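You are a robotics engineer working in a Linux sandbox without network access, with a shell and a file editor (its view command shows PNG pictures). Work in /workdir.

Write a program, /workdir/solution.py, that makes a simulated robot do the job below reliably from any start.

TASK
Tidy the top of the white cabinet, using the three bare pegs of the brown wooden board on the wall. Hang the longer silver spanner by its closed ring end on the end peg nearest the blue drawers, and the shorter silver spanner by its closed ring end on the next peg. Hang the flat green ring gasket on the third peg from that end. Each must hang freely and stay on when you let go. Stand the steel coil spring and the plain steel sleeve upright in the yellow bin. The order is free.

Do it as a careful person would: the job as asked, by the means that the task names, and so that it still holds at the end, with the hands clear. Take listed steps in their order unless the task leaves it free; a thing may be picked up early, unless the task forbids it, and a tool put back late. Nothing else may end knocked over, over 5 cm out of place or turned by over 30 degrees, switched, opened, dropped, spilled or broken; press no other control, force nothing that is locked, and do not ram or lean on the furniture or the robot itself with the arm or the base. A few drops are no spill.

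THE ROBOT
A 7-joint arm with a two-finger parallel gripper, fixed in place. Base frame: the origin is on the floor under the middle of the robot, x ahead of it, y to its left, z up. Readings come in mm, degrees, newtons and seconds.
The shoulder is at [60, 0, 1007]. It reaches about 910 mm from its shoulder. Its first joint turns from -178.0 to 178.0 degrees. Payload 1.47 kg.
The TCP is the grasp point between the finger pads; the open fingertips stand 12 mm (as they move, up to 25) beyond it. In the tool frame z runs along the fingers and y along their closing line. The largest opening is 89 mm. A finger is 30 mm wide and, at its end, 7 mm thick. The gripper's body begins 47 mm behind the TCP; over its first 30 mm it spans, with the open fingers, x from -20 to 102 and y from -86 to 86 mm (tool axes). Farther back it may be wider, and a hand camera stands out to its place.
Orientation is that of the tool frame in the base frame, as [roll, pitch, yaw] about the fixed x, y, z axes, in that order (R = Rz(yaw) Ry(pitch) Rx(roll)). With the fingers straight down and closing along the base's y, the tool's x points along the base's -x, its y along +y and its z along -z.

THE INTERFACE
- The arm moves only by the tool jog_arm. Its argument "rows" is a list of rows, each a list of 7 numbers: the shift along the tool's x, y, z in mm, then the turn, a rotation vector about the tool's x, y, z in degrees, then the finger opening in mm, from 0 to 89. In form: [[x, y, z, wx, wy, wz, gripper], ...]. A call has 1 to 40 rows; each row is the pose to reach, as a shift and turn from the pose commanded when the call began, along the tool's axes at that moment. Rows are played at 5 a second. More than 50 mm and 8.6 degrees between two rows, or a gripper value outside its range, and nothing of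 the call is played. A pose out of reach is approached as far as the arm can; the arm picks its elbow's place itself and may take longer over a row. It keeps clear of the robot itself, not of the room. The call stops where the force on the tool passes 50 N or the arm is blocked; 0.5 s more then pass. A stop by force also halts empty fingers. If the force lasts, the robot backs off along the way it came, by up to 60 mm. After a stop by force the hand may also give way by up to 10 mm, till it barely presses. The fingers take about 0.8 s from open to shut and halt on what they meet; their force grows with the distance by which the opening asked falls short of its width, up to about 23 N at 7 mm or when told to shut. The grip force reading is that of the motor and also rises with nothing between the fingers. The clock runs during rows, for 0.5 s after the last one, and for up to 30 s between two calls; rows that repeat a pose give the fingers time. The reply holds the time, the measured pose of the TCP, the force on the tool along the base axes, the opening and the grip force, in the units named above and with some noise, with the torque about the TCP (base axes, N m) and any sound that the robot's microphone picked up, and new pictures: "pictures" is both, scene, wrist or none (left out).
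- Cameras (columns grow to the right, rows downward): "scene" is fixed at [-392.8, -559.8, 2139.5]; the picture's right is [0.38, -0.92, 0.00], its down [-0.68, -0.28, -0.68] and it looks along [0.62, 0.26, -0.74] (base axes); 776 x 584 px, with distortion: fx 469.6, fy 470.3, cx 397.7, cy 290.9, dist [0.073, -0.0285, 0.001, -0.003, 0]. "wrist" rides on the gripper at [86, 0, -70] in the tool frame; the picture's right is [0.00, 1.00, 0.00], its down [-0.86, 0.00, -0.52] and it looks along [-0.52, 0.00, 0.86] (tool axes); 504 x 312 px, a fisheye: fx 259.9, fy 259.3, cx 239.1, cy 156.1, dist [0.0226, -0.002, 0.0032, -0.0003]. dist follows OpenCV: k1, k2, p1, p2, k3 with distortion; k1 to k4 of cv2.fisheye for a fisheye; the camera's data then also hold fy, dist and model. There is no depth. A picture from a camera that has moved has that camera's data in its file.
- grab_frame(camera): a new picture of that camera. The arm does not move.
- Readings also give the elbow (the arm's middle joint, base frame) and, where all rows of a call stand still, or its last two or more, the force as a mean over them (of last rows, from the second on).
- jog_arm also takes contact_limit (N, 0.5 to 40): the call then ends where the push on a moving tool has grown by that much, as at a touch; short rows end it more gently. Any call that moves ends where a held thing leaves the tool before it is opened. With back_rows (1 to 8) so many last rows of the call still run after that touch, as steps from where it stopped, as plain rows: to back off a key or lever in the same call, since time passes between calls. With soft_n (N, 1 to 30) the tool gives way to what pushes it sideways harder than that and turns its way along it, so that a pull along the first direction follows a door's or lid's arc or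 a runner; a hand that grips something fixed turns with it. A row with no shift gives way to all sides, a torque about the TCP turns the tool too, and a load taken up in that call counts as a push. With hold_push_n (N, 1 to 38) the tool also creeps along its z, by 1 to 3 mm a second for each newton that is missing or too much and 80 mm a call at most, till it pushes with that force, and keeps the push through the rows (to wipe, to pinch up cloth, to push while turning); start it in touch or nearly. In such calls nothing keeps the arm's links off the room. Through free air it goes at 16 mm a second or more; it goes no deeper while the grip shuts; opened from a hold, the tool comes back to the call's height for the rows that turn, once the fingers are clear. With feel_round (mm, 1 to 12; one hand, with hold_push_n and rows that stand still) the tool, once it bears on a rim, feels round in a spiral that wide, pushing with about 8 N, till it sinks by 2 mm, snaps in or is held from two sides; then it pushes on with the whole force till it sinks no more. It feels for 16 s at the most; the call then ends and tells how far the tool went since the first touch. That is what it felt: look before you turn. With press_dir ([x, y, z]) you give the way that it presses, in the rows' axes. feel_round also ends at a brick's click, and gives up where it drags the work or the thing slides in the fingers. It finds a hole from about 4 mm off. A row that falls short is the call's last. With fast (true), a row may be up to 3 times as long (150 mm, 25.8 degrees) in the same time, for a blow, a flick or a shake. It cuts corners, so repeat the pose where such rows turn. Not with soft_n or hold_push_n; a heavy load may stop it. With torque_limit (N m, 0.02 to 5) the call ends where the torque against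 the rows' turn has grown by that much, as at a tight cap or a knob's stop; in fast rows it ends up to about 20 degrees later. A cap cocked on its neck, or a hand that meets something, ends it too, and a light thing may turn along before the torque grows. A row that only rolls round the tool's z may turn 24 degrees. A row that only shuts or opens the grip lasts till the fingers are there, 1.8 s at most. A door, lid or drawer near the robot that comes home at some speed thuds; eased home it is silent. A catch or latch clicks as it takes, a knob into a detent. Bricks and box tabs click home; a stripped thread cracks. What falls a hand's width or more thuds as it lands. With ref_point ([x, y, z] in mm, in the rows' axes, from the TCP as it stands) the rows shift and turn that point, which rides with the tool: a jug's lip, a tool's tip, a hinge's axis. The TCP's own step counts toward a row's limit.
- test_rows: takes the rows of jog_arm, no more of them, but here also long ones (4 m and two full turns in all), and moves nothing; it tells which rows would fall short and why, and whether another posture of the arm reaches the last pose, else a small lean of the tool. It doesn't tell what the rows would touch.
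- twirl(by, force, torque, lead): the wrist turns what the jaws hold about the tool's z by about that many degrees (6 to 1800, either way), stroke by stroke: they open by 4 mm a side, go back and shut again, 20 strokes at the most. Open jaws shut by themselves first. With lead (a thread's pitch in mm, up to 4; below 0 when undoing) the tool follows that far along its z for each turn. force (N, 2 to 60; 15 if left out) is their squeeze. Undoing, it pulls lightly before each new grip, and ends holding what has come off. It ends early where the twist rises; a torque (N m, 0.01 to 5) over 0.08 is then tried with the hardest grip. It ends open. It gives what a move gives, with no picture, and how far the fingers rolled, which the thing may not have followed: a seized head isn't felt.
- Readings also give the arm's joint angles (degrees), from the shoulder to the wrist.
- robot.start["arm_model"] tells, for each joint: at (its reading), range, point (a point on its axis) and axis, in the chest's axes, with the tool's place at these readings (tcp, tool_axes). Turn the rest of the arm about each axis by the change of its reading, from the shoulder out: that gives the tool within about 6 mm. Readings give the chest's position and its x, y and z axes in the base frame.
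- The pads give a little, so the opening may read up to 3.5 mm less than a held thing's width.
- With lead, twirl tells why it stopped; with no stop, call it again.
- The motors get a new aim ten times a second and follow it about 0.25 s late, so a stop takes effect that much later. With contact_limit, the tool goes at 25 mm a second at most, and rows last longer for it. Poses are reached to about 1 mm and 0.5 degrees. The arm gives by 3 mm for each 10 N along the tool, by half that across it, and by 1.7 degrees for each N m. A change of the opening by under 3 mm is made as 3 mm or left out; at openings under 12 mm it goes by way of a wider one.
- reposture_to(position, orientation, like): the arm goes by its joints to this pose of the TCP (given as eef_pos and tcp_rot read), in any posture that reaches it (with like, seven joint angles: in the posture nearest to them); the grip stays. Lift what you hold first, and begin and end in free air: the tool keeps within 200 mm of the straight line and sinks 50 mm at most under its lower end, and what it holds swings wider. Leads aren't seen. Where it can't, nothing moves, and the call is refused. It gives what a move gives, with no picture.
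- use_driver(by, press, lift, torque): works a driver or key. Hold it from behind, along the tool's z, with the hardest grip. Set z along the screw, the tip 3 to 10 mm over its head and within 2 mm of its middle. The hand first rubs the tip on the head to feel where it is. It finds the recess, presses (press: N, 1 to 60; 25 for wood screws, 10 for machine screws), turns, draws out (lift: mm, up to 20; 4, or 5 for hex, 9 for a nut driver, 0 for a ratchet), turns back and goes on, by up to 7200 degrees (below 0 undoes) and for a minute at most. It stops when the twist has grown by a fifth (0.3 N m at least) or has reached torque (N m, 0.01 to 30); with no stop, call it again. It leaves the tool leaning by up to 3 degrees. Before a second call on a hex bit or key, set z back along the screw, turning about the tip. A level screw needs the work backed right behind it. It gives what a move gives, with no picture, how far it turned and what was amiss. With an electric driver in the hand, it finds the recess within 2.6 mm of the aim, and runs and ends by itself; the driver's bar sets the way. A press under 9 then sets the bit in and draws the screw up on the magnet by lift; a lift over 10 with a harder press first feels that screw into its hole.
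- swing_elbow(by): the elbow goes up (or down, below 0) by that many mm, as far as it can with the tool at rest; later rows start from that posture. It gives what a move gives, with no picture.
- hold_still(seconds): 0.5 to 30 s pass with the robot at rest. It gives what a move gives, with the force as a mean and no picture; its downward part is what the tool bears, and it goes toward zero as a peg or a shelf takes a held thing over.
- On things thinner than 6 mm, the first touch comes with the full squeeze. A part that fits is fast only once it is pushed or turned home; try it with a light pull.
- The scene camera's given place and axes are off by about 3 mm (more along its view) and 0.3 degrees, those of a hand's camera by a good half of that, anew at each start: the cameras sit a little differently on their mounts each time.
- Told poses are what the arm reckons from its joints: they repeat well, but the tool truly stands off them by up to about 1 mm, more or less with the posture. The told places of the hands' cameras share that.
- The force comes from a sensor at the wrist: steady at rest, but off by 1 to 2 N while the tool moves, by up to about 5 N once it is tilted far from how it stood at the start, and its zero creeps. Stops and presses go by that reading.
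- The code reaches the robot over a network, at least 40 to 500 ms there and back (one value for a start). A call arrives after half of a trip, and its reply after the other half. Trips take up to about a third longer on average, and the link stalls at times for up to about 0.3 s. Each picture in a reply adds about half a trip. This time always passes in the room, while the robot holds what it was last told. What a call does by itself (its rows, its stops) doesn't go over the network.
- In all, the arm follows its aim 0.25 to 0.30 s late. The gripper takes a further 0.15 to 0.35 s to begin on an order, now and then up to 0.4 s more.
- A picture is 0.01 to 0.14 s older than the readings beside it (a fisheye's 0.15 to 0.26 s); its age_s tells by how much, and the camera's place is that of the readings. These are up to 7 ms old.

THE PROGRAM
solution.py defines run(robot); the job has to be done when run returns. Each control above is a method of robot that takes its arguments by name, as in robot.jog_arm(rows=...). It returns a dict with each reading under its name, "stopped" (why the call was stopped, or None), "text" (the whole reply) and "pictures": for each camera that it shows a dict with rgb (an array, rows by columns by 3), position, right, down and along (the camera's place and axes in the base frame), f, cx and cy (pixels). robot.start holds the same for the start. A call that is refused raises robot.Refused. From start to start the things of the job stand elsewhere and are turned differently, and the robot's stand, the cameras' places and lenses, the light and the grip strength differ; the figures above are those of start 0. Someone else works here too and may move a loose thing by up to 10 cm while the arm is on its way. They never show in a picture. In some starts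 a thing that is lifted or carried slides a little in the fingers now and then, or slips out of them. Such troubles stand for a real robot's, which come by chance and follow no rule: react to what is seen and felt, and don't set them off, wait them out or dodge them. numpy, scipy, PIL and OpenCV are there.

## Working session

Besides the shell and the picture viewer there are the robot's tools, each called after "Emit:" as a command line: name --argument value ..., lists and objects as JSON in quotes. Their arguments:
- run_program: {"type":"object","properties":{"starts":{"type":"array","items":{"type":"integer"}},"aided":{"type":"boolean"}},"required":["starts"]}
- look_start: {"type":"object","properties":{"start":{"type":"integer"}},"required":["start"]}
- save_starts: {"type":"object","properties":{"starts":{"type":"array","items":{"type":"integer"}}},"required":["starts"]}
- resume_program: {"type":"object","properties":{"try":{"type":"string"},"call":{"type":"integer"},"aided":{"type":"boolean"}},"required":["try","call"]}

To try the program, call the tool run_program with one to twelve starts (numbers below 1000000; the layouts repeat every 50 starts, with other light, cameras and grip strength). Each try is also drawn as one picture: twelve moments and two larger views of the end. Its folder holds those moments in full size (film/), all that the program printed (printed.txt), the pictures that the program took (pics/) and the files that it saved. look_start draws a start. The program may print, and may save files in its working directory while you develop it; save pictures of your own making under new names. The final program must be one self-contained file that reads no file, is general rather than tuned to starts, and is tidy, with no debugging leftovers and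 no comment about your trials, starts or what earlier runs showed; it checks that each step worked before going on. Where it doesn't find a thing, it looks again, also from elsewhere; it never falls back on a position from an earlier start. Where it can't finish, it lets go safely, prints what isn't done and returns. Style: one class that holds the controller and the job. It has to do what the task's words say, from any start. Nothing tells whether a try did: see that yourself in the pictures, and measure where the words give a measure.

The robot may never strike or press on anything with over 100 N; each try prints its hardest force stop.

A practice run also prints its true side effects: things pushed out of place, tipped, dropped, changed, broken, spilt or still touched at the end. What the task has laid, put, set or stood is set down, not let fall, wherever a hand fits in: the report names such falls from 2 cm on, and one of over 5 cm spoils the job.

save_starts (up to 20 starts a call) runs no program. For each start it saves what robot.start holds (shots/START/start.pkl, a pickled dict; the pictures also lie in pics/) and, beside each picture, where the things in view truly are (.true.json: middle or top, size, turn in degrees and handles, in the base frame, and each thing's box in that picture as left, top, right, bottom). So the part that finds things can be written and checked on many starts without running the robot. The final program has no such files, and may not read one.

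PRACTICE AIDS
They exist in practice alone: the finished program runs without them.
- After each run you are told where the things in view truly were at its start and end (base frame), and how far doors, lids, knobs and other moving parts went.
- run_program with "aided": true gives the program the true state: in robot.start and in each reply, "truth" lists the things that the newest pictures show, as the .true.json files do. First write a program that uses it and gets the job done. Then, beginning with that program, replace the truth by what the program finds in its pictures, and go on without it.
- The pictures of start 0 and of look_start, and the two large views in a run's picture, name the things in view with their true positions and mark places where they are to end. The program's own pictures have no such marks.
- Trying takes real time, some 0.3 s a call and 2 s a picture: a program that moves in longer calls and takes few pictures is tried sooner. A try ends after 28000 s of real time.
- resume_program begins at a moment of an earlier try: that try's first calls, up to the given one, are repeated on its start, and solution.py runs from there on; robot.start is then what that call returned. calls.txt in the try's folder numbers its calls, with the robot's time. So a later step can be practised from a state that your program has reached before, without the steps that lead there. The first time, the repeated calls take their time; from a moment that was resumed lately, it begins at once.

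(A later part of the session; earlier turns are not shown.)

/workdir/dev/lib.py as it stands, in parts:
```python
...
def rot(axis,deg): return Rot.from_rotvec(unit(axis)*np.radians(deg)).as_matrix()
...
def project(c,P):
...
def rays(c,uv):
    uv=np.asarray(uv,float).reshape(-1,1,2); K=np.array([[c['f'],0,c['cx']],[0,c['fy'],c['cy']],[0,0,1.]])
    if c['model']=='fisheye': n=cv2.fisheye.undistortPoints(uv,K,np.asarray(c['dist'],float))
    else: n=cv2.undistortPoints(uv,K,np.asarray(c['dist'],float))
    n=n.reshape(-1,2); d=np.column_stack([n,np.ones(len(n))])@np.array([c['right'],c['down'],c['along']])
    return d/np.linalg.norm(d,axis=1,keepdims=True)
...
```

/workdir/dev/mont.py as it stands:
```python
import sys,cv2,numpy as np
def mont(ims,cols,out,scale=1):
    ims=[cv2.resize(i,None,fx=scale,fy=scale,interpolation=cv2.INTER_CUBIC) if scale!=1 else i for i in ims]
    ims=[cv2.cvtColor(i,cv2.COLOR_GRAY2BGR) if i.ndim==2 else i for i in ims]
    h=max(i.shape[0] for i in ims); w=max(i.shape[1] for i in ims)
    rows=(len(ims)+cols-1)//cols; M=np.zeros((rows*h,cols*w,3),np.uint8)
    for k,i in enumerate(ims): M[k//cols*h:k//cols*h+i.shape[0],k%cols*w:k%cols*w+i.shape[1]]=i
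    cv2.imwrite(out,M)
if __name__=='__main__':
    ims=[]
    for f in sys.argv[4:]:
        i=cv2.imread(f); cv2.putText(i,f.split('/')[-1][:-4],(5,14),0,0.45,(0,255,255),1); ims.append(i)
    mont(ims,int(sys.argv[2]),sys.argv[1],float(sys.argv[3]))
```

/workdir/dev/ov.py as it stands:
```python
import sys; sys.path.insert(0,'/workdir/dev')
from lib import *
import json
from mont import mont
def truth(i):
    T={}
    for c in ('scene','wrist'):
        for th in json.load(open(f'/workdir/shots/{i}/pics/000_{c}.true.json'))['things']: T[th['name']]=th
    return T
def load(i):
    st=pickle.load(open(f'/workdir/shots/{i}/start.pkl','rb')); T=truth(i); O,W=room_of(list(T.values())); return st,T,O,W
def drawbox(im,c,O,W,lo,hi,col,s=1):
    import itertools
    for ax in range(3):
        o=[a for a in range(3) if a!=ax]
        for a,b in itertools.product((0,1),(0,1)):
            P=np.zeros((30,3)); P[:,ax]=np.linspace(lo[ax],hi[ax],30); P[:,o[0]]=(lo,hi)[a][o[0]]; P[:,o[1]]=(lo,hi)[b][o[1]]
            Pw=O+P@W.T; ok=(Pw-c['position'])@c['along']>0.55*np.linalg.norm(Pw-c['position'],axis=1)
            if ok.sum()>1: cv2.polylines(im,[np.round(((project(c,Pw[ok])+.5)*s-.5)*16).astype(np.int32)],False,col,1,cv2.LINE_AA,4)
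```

```bash
cd /workdir; d=$(ls -d runs/* | tail -1); echo $d; cut -c1-330 $d/printed.txt | grep -v '^chest\|^eef\|^tcp_rot\|^elbow\|^joint\|^wrist_t\|^finger_f\|^gripper_w\|^time'; ls $d/pics/*.png
```

```text
runs/005_start3
hop [  12.2  -30.8   -4.   100.5   -2.2  110.1 -172. ] dev 28 sink 0 target [ 326.    22.7 1229.4]
repost t 2.3 pos [325.7, 22.8, 1229.3] rot [-180.0, 0.0, 179.8] q [12.6, -30.8, -4.2, 100.6, -2.3, 110.2, -171.7] el [-42.0, -27.0, 1285.0] F [0.1, -0.2, -0.2] T [0.02, 0.01, 0.0] w 88.8 0.0  
hop [  3.1 -30.7   1.  100.6   0.5 110.1 -25.9] dev 0 sink 0 target [ 326.    22.7 1229.4]
repost t 6.3 pos [325.6, 22.4, 1229.0] rot [-179.9, 0.1, 30.0] q [3.4, -30.6, 0.8, 100.6, 0.5, 110.2, -25.8] el [-43.9, -4.9, 1286.0] F [-0.2, 0.0, -0.1] T [0.0, -0.04, 0.0] w 88.8 0.1  
hop [ 36.8 -24.8 -11.5 119.9  88.   63.3 -96.2] dev 44 sink 6 target [ 395.  344. 1330.]
REFUSED it found no way there; nothing moved
hop [ 32.9 -13.8  -5.3  89.9  54.9  72.9 -64.4] dev 38 sink 0 target [ 395.  364. 1380.]
repost t 8.9 pos [394.5, 363.9, 1380.3] rot [-179.3, -63.2, 89.5] q [31.8, -13.5, -4.6, 89.5, 55.1, 73.6, -64.2] el [46.9, -13.2, 1303.9] F [-1.5, 1.2, -0.1] T [-0.06, -0.09, -0.19] w 88.8 0.0  
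hop [-19.7 -34.9  -7.4 135.1   8.9  55.9 -30.1] dev 96 sink 0 target [ 425. -156. 1100.]
repost t 11.1 pos [424.4, -156.2, 1100.0] rot [-179.9, -26.5, -0.2] q [-19.6, -34.9, -7.5, 135.1, 8.7, 56.0, -29.8] el [-59.9, 35.1, 1277.0] F [-1.0, -0.2, -0.5] T [0.03, -0.16, 0.01] w 88.8 0.0  
1.023431464929995
hop [  62.5  -18.9  -60.8  115.7  -17.1   74.4 -172. ] dev 8 sink 0 target [ 493.  -49. 1025.]
repost t 15.0 pos [492.6, -48.7, 1025.2] rot [179.9, 0.2, 179.7] q [64.3, -20.3, -61.9, 115.8, -18.5, 74.7, -170.8] el [67.8, -91.0, 1290.1] F [0.1, 0.0, -0.1] T [-0.01, 0.01, -0.01] w 88.8 0.0  
pre t 15.0 pos [492.6, -48.7, 1025.2] rot [179.9, 0.2, 179.7] q [64.3, -20.3, -61.9, 115.8, -18.5, 74.7, -170.8] el [67.8, -91.0, 1290.1] F [0.1, 0.0, -0.1] T [-0.01, 0.01, -0.01] w 88.8 0.0  
go t 17.6 pos [492.7, -49.6, 935.0] rot [-179.8, -0.2, -179.9] q [79.8, -28.4, -78.1, 125.5, -31.1, 64.8, -162.4] el [88.0, -137.0, 1270.0] F [0.2, 0.0, 0.1] T [-0.01, 0.03, 0.01] w 36.4 0.0  
low t 17.6 pos [492.7, -49.6, 935.0] rot [-179.8, -0.2, -179.9] q [79.8, -28.4, -78.1, 125.5, -31.1, 64.8, -162.4] el [88.0, -137.0, 1270.0] F [0.2, 0.0, 0.1] T [-0.01, 0.03, 0.01] w 36.4 0.0  
go t 20.4 pos [493.9, -49.1, 924.4] rot [-179.9, -0.2, -179.9] q [81.2, -28.0, -80.3, 126.3, -31.4, 62.9, -162.2] el [91.0, -135.9, 1270.1] F [0.0, 0.2, 0.6] T [0.02, 0.02, 0.0] w 36.4 0.1 STOP stopped in row 6: the force on the tool changed by as much as was asked; the commanded pose now lies on the row's line, as far along as 
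force: [0.0, 0.2, 0.6]
stopped in row 6: the force on the tool changed by as much as was asked; the commanded pose now lies on the row's line, as far along as the tool got
go t 21.9 pos [493.9, -49.4, 925.5] rot [179.8, 0.2, -179.9] q [80.6, -28.4, -79.7, 126.5, -31.5, 62.7, -162.2] el [89.0, -137.8, 1269.0] F [0.1, 0.2, -0.1] T [-0.04, 0.02, -0.01] w 36.4 0.1  
go t 24.1 pos [493.9, -49.4, 925.4] rot [179.8, 0.2, 180.0] q [80.5, -28.4, -79.7, 126.5, -31.5, 62.7, -162.2] el [89.0, -137.8, 1269.0] F [-0.2, -0.2, -0.2] T [-0.03, -0.01, -0.02] w 22.4 28.2  
shut t 24.1 pos [493.9, -49.4, 925.4] rot [179.8, 0.2, 180.0] q [80.5, -28.4, -79.7, 126.5, -31.5, 62.7, -162.2] el [89.0, -137.8, 1269.0] F [-0.2, -0.2, -0.2] T [-0.03, -0.01, -0.02] w 22.4 28.2  
go t 26.8 pos [492.5, -49.2, 945.7] rot [179.8, 0.1, -179.9] q [78.2, -29.0, -76.0, 124.8, -30.8, 66.0, -162.5] el [83.0, -139.1, 1268.9] F [0.1, 0.1, -3.2] T [-0.03, 0.23, -0.01] w 22.4 27.5  
up t 26.8 pos [492.5, -49.2, 945.7] rot [179.8, 0.1, -179.9] q [78.2, -29.0, -76.0, 124.8, -30.8, 66.0, -162.5] el [83.0, -139.1, 1268.9] F [0.1, 0.1, -3.2] T [-0.03, 0.23, -0.01] w 22.4 27.5  
ups t 26.8 pos [492.5, -49.2, 945.7] rot [179.8, 0.1, -179.9] q [78.2, -29.0, -76.0, 124.8, -30.8, 66.0, -162.5] el [83.0, -139.1, 1268.9] F [0.1, 0.1, -3.2] T [-0.03, 0.23, -0.01] w 22.4 27.5  
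still t 31.9 pos [492.5, -49.3, 945.8] rot [179.7, 0.1, -179.9] q [78.2, -29.0, -76.0, 124.8, -30.7, 66.0, -162.5] el [83.0, -139.1, 1268.9] F [0.0, 0.3, -3.1] T [-0.05, 0.22, -0.01] w 22.4 27.8  
up2 t 31.9 pos [492.5, -49.3, 945.8] rot [179.7, 0.1, -179.9] q [78.2, -29.0, -76.0, 124.8, -30.7, 66.0, -162.5] el [83.0, -139.1, 1268.9] F [0.0, 0.3, -3.1] T [-0.05, 0.22, -0.01] w 22.4 27.8  
[{'name': 'twenty-two millimeter ring spanner', 'centre': [542.0, -49.0, 923.0], 'size': [289.0, 51.0, 7.0], 'yaw': 0.0, 'tilt': 0, 'foot_top_z': [920.0, 927.0]}]
go t 34.0 pos [493.8, -49.3, 926.3] rot [179.7, 0.1, -179.9] q [80.5, -28.3, -79.7, 126.4, -31.4, 62.8, -162.4] el [89.1, -137.0, 1269.0] F [-0.1, 0.0, -3.1] T [0.01, 0.21, 0.0] w 22.4 27.6  
go t 36.0 pos [494.8, -49.2, 926.7] rot [179.7, 0.1, -179.9] q [80.8, -28.3, -79.9, 126.2, -31.3, 62.8, -162.4] el [90.0, -137.1, 1268.9] F [0.1, 0.3, -0.1] T [-0.05, 0.02, -0.01] w 36.0 0.2  
go t 37.2 pos [493.8, -49.8, 950.6] rot [179.7, 0.2, -179.9] q [78.1, -28.9, -75.7, 124.1, -30.4, 66.7, -162.7] el [83.0, -138.1, 1269.9] F [0.2, 0.1, -0.2] T [-0.03, 0.04, -0.01] w 36.0 0.0  
1.5807777174159299
hop [ -55.5   21.    57.9  102.3  -16.4   87.2 -172. ] dev 97 sink 6 target [501.6 -49.  948.6]
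repost t 41.0 pos [501.2, -48.6, 948.9] rot [-180.0, -20.0, 179.7] q [-55.1, 20.7, 57.3, 102.3, -16.0, 87.2, -172.4] el [171.1, -80.9, 1271.0] F [0.3, 0.4, 0.4] T [-0.06, 0.02, 0.01] w 36.0 0.1  
pre t 41.0 pos [501.2, -48.6, 948.9] rot [-180.0, -20.0, 179.7] q [-55.1, 20.7, 57.3, 102.3, -16.0, 87.2, -172.4] el [171.1, -80.9, 1271.0] F [0.3, 0.4, 0.4] T [-0.06, 0.02, 0.01] w 36.0 0.1  
go t 43.1 pos [501.9, -48.8, 938.2] rot [180.0, -20.1, 179.6] q [-54.7, 21.4, 56.8, 103.3, -16.6, 85.7, -172.0] el [173.3, -83.8, 1269.2] F [0.2, 0.7, 0.1] T [-0.09, 0.04, 0.04] w 36.0 0.0  
low t 43.1 pos [501.9, -48.8, 938.2] rot [180.0, -20.1, 179.6] q [-54.7, 21.4, 56.8, 103.3, -16.6, 85.7, -172.0] el [173.3, -83.8, 1269.2] F [0.2, 0.7, 0.1] T [-0.09, 0.04, 0.04] w 36.0 0.0  
go t 45.7 pos [501.8, -50.0, 928.4] rot [180.0, -20.1, -179.9] q [-54.5, 22.1, 56.4, 104.2, -17.3, 84.4, -172.1] el [174.9, -85.9, 1267.1] F [-0.2, 0.4, 0.8] T [-0.06, 0.02, 0.03] w 36.0 0.1 STOP stopped in row 5: the force on the tool changed by as much as was asked; the commanded pose now lies on the row's line, as far along a
force: [-0.2, 0.4, 0.8]
stopped in row 5: the force on the tool changed by as much as was asked; the commanded pose now lies on the row's line, as far along as the tool got
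go t 47.3 pos [501.8, -49.8, 929.3] rot [180.0, -20.1, -179.9] q [-54.5, 22.0, 56.4, 104.2, -17.3, 84.5, -172.1] el [175.0, -86.0, 1267.9] F [0.4, 0.5, 0.1] T [-0.07, 0.05, 0.02] w 36.0 0.1  
go t 49.2 pos [501.8, -49.8, 929.3] rot [180.0, -20.1, -179.9] q [-54.5, 22.0, 56.4, 104.1, -17.2, 84.5, -172.1] el [175.0, -86.0, 1267.9] F [0.3, 0.6, 0.5] T [-0.06, 0.07, 0.01] w 22.0 28.1  
shut t 49.2 pos [501.8, -49.8, 929.3] rot [180.0, -20.1, -179.9] q [-54.5, 22.0, 56.4, 104.1, -17.2, 84.5, -172.1] el [175.0, -86.0, 1267.9] F [0.3, 0.6, 0.5] T [-0.06, 0.07, 0.01] w 22.0 28.1  
go t 51.7 pos [502.0, -49.5, 949.6] rot [-180.0, -19.8, -179.8] q [-55.0, 20.3, 57.1, 102.5, -15.9, 86.9, -173.1] el [170.0, -80.0, 1272.0] F [0.2, 0.2, -2.0] T [-0.02, 0.11, 0.0] w 22.0 28.0  
up t 51.7 pos [502.0, -49.5, 949.6] rot [-180.0, -19.8, -179.8] q [-55.0, 20.3, 57.1, 102.5, -15.9, 86.9, -173.1] el [170.0, -80.0, 1272.0] F [0.2, 0.2, -2.0] T [-0.02, 0.11, 0.0] w 22.0 28.0  
ups t 51.7 pos [502.0, -49.5, 949.6] rot [-180.0, -19.8, -179.8] q [-55.0, 20.3, 57.1, 102.5, -15.9, 86.9, -173.1] el [170.0, -80.0, 1272.0] F [0.2, 0.2, -2.0] T [-0.02, 0.11, 0.0] w 22.0 28.0  
still t 56.8 pos [502.0, -49.5, 949.5] rot [180.0, -19.7, -179.8] q [-55.0, 20.3, 57.1, 102.5, -15.9, 86.8, -173.1] el [170.0, -80.0, 1272.0] F [0.1, 0.3, -1.9] T [-0.02, 0.1, 0.01] w 22.0 28.1  
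up2 t 56.8 pos [502.0, -49.5, 949.5] rot [180.0, -19.7, -179.8] q [-55.0, 20.3, 57.1, 102.5, -15.9, 86.8, -173.1] el [170.0, -80.0, 1272.0] F [0.1, 0.3, -1.9] T [-0.02, 0.1, 0.01] w 22.0 28.1  
[{'name': 'twenty-two millimeter ring spanner', 'centre': [543.0, -49.0, 919.0], 'size': [289.0, 51.0, 7.0], 'yaw': 0.0, 'tilt': 6, 'foot_top_z': [900.0, 938.0]}]
go t 59.0 pos [501.3, -50.1, 929.8] rot [-179.7, -19.7, -179.9] q [-54.6, 21.4, 56.3, 104.6, -17.1, 84.1, -172.3] el [172.9, -84.0, 1268.9] F [-0.3, 0.7, -0.6] T [-0.02, -0.08, 0.06] w 22.4 28.4  
go t 61.0 pos [502.0, -49.6, 930.5] rot [-179.7, -19.8, -179.9] q [-54.4, 21.5, 56.3, 104.3, -17.1, 84.3, -172.2] el [174.1, -84.0, 1269.1] F [0.3, 0.2, 0.3] T [-0.03, 0.04, 0.01] w 36.0 0.0  
go t 62.1 pos [500.8, -50.1, 953.8] rot [-179.7, -19.7, -179.9] q [-55.0, 19.6, 56.9, 102.3, -15.6, 87.3, -173.4] el [168.0, -78.1, 1272.7] F [0.2, 0.4, 0.1] T [-0.05, 0.05, 0.01] w 36.0 0.0  
go t 63.6 pos [421.9, -49.7, 1013.5] rot [-180.0, -19.6, -179.8] q [-104.3, 21.5, 108.4, 112.4, -17.5, 95.0, -169.7] el [86.0, -102.0, 1286.1] F [0.1, 0.5, 0.1] T [-0.06, 0.04, 0.02] w 36.0 0.1  
hop [-30.3  16.2  -8.5  86.3   2.4  77.7 -38.9] dev 65 sink 50 target [ 504. -339. 1030.]
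repost t 67.3 pos [504.2, -339.6, 1030.3] rot [179.9, 0.0, 0.0] q [-29.8, 16.2, -9.1, 86.2, 2.6, 77.7, -39.1] el [170.2, -73.0, 1273.9] F [0.3, 0.3, -0.1] T [-0.04, 0.05, 0.0] w 36.0 0.0  
gpre t 67.3 pos [504.2, -339.6, 1030.3] rot [179.9, 0.0, 0.0] q [-29.8, 16.2, -9.1, 86.2, 2.6, 77.7, -39.1] el [170.2, -73.0, 1273.9] F [0.3, 0.3, -0.1] T [-0.04, 0.05, 0.0] w 36.0 0.0  
go t 69.9 pos [504.0, -338.2, 934.5] rot [179.9, 0.0, 0.1] q [-29.5, 18.5, -8.9, 98.9, 3.1, 62.8, -39.5] el [180.0, -77.0, 1269.0] F [0.0, 0.1, -0.2] T [0.0, 0.0, -0.01] w 42.0 0.1  
low t 69.9 pos [504.0, -338.2, 934.5] rot [179.9, 0.0, 0.1] q [-29.5, 18.5, -8.9, 98.9, 3.1, 62.8, -39.5] el [180.0, -77.0, 1269.0] F [0.0, 0.1, -0.2] T [0.0, 0.0, -0.01] w 42.0 0.1  
go t 72.5 pos [504.2, -338.5, 924.8] rot [179.7, 0.0, 0.1] q [-29.5, 19.0, -8.9, 99.8, 3.1, 61.2, -39.4] el [182.0, -78.0, 1266.9] F [-0.3, 0.7, 0.5] T [-0.09, 0.01, -0.03] w 42.0 0.1 STOP stopped in row 5: the force on the tool changed by as much as was asked; the commanded pose now lies on the row's line, as far along as the t
force: [-0.3, 0.7, 0.5]
stopped in row 5: the force on the tool changed by as much as was asked; the commanded pose now lies on the row's line, as far along as the tool got
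go t 74.1 pos [504.4, -338.9, 926.1] rot [-179.6, 0.0, 0.1] q [-29.8, 19.3, -8.8, 99.1, 3.7, 62.1, -39.9] el [182.1, -79.0, 1266.1] F [0.1, 0.2, -0.1] T [-0.04, 0.03, -0.01] w 42.0 0.0  
go t 76.5 pos [504.2, -339.0, 927.4] rot [-179.7, -0.1, -0.1] q [-29.8, 19.1, -8.8, 99.1, 3.6, 62.2, -39.7] el [182.2, -79.0, 1267.1] F [0.8, -0.2, 3.1] T [-0.06, 0.02, 0.0] w 0.0 22.2  
shut t 76.5 pos [504.2, -339.0, 927.4] rot [-179.7, -0.1, -0.1] q [-29.8, 19.1, -8.8, 99.1, 3.6, 62.2, -39.7] el [182.2, -79.0, 1267.1] F [0.8, -0.2, 3.1] T [-0.06, 0.02, 0.0] w 0.0 22.2  
go t 78.3 pos [503.7, -338.6, 944.9] rot [-179.5, 0.0, -0.1] q [-29.8, 18.2, -8.9, 97.4, 3.5, 64.9, -39.6] el [178.1, -77.1, 1269.1] F [0.1, 0.2, -0.6] T [-0.02, 0.02, -0.01] w 0.0 22.7 STOP stopped in row 3: the held thing left the tool; the commanded pose is now the measured one
up t 78.3 pos [503.7, -338.6, 944.9] rot [-179.5, 0.0, -0.1] q [-29.8, 18.2, -8.9, 97.4, 3.5, 64.9, -39.6] el [178.1, -77.1, 1269.1] F [0.1, 0.2, -0.6] T [-0.02, 0.02, -0.01] w 0.0 22.7  
ups t 78.3 pos [503.7, -338.6, 944.9] rot [-179.5, 0.0, -0.1] q [-29.8, 18.2, -8.9, 97.4, 3.5, 64.9, -39.6] el [178.1, -77.1, 1269.1] F [0.1, 0.2, -0.6] T [-0.02, 0.02, -0.01] w 0.0 22.7  
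[{'name': 'ring gasket', 'centre': [504.0, -294.0, 901.0], 'size': [110.0, 110.0, 3.0], 'yaw': 140.0, 'tilt': 0, 'foot_top_z': [900.0, 903.0]}]
go t 81.0 pos [504.3, -338.9, 1076.1] rot [-179.6, -0.1, -0.1] q [-30.1, 17.2, -9.4, 77.3, 3.1, 85.9, -39.2] el [174.0, -76.0, 1272.1] F [0.2, 0.2, -0.6] T [-0.03, 0.04, -0.01] w 0.0 22.3  
hop [ 52.1 -22.5  -4.  102.3  55.8  49.3 -60. ] dev 213 sink 0 target [ 307.  434. 1400.]
repost t 82.7 pos [587.4, -147.2, 1107.9] rot [-174.7, -11.2, 16.4] q [-14.5, 9.2, -6.5, 84.7, 12.2, 80.6, -39.3] el [153.9, -30.0, 1288.1] F [-3.6, 1.2, -2.1] T [-0.12, -0.29, 0.07] w 0.0 22.9 STOP the force on the tool passed its limit at 50 N (the readings are from after the stop); the commanded pose is now the measured one
gpeg t 82.7 pos [587.4, -147.2, 1107.9] rot [-174.7, -11.2, 16.4] q [-14.5, 9.2, -6.5, 84.7, 12.2, 80.6, -39.3] el [153.9, -30.0, 1288.1] F [-3.6, 1.2, -2.1] T [-0.12, -0.29, 0.07] w 0.0 22.9  
[{'name': 'ring gasket', 'centre': [504.0, -294.0, 901.0], 'size': [110.0, 110.0, 3.0], 'yaw': 140.0, 'tilt': 0, 'foot_top_z': [900.0, 903.0]}]
runs/005_start3/pics/000_scene.png
runs/005_start3/pics/000_wrist.png
runs/005_start3/pics/009_wrist.png
runs/005_start3/pics/011_wrist.png
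runs/005_start3/pics/016_wrist.png
runs/005_start3/pics/019_wrist.png
runs/005_start3/pics/020_scene.png
runs/005_start3/pics/022_wrist.png
runs/005_start3/pics/029_wrist.png
runs/005_start3/pics/031_wrist.png
runs/005_start3/pics/036_wrist.png
runs/005_start3/pics/038_wrist.png
runs/005_start3/pics/039_scene.png
runs/005_start3/pics/041_wrist.png
runs/005_start3/pics/049_wrist.png
runs/005_start3/pics/051_wrist.png
runs/005_start3/pics/056_wrist.png
runs/005_start3/pics/059_wrist.png
runs/005_start3/pics/060_scene.png
runs/005_start3/pics/063_wrist.png
```

```bash
cd /workdir/runs/005_start3/pics; python3 /workdir/dev/mont.py /tmp/a.png 3 1.2 009_wrist.png 011_wrist.png 019_wrist.png 036_wrist.png 041_wrist.png 049_wrist.png 051_wrist.png 056_wrist.png 059_wrist.png
```

```text
(no output)
```

View /tmp/a.png

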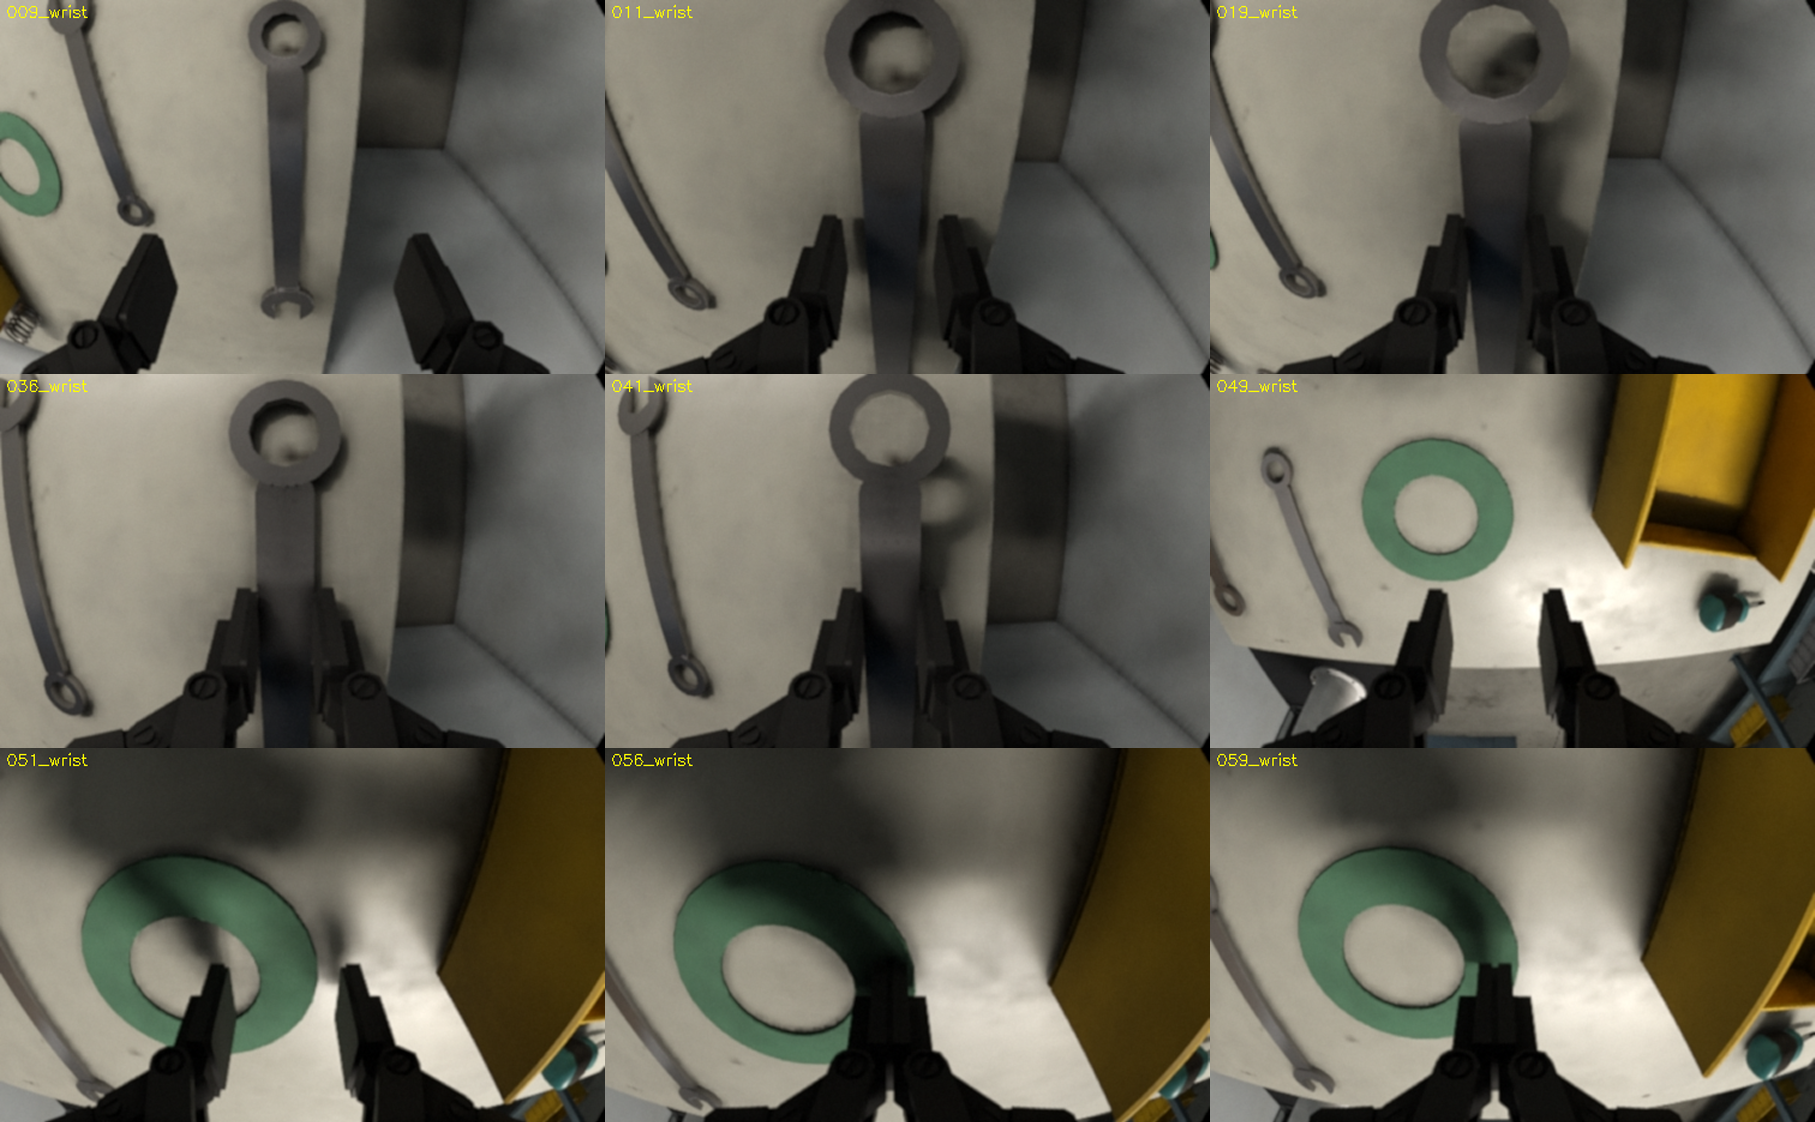

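```bash
cd /workdir; cat > /tmp/rect.py <<'E'
import sys; sys.path.insert(0,'/workdir/dev')
from ov import *
np.set_printoptions(precision=1,suppress=True,linewidth=200)
log=pickle.load(open('runs/005_start3/log.pkl','rb')); L4=pickle.load(open('runs/004_start3/log.pkl','rb'))
V={}
for t,r in log:
    if 'wrist' in r['pictures']: V.setdefault(t,r['pictures']['wrist'])
T=truth(3)
def rect(c,name,z,xr,yr,s=5):
    th=T[name]; a=np.radians(th['yaw']); u=np.array([np.cos(a),np.sin(a),0]); v=np.array([-u[1],u[0],0])
    X,Y=np.meshgrid(np.arange(-xr,xr,1/s),np.arange(yr,-yr,-1/s))
    uv=project(c,np.array([*th['centre'][:2],z])+X[...,None]*u+Y[...,None]*v).astype(np.float32)
    im=cv2.remap(c['rgb'][:,:,::-1],uv[...,0],uv[...,1],cv2.INTER_CUBIC)
    for x in range(-xr,xr,10): cv2.line(im,((x+xr)*s,0),((x+xr)*s,2*yr*s),(0,0,255) if x%50==0 else (0,140,140),1)
    for y in range(-yr,yr,10): cv2.line(im,(0,(y+yr)*s),(2*xr*s,(y+yr)*s),(0,0,255) if y%50==0 else (0,140,140),1)
    return im
Ln='twenty-two millimeter ring spanner'; Sn='fourteen millimeter ring spanner'
ims=[rect(V['pre'],Ln,906,160,30),rect(L4[14][1]['pictures']['wrist'],Ln,906,160,30),rect(V['gpre'],Sn,905,110,20,7),rect(L4[14][1]['pictures']['wrist'],Sn,905,110,20,7)]
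mont(ims,1,'/tmp/a.png')
def tri(obs):
    A=np.zeros((3,3));b=np.zeros(3)
    for c,uv in obs:
        d=rays(c,uv)[0]; M=np.eye(3)-np.outer(d,d); A+=M; b+=M@c['position']
    return np.linalg.solve(A,b)
th=T['yellow parts bin']; Rb=rot([0,0,1],th['yaw']); cb=np.array([*th['centre'][:2],900])
f=lambda x,y,c,r:(np.array([x-756*c,y-468*r])+.5)/1.5-.5
C=[L4[k][1]['pictures']['wrist'] for k in range(13,18)]
for nm,o in (('backL',[(0,f(1322,25,1,0)),(1,f(578,506,0,1)),(2,f(1205,494,1,1)),(3,f(441,973,0,2))]),('backR',[(0,f(1398,45,1,0)),(1,f(669,540,0,1)),(2,f(1334,526,1,1)),(3,f(570,993,0,2))]),('frontL',[(0,f(1337,165,1,0)),(1,f(605,689,0,1)),(2,f(1199,703,1,1)),(3,f(437,1187,0,2))]),('frontR',[(0,f(1431,177,1,0)),(1,f(705,706,0,1)),(2,f(1359,719,1,1)),(3,f(599,1192,0,2))]),('footL',[(0,f(1316,184,1,0)),(1,f(563,713,0,1)),(2,f(1185,718,1,1)),(3,f(423,1197,0,2))])):
    print(nm,Rb.T@(tri([(C[k],uv) for k,uv in o])-cb))
ims=[]
for c in (C[0],C[2],C[4],V['gpre']):
    im=cv2.resize(c['rgb'][:,:,::-1],None,fx=3,fy=3,interpolation=cv2.INTER_CUBIC)
    drawbox(im,c,cb,Rb,(-70,-96,0),(70,104,70),(0,0,255),3)
    for nm,rs in (('seal spring',((22,0),(22,50))),('sleeve for shrinking',((26,0),(20,70),(15,70))),('ring gasket',((55,3),(30,3)))):
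        for r_,z in rs:
            a=np.linspace(0,6.3,24); Pw=np.array([*T[nm]['centre'][:2],900+z])+r_*np.c_[np.cos(a),np.sin(a),0*a]
            for uv in project(c,Pw): cv2.circle(im,tuple(np.round((uv+.5)*3-.5).astype(int).tolist()),1,(0,0,255),-1)
    ims.append(im[:640,600:])
mont(ims,2,'/tmp/b.png')
E
python3 /tmp/rect.py
```

```text
backL [-66.9  96.1  70.5]
backR [ 70.3 103.1  62.6]
frontL [ -68.2 -103.8   60.4]
frontR [  68.6 -101.8   64.5]
footL [ -66.8 -101.9   -8.2]
```

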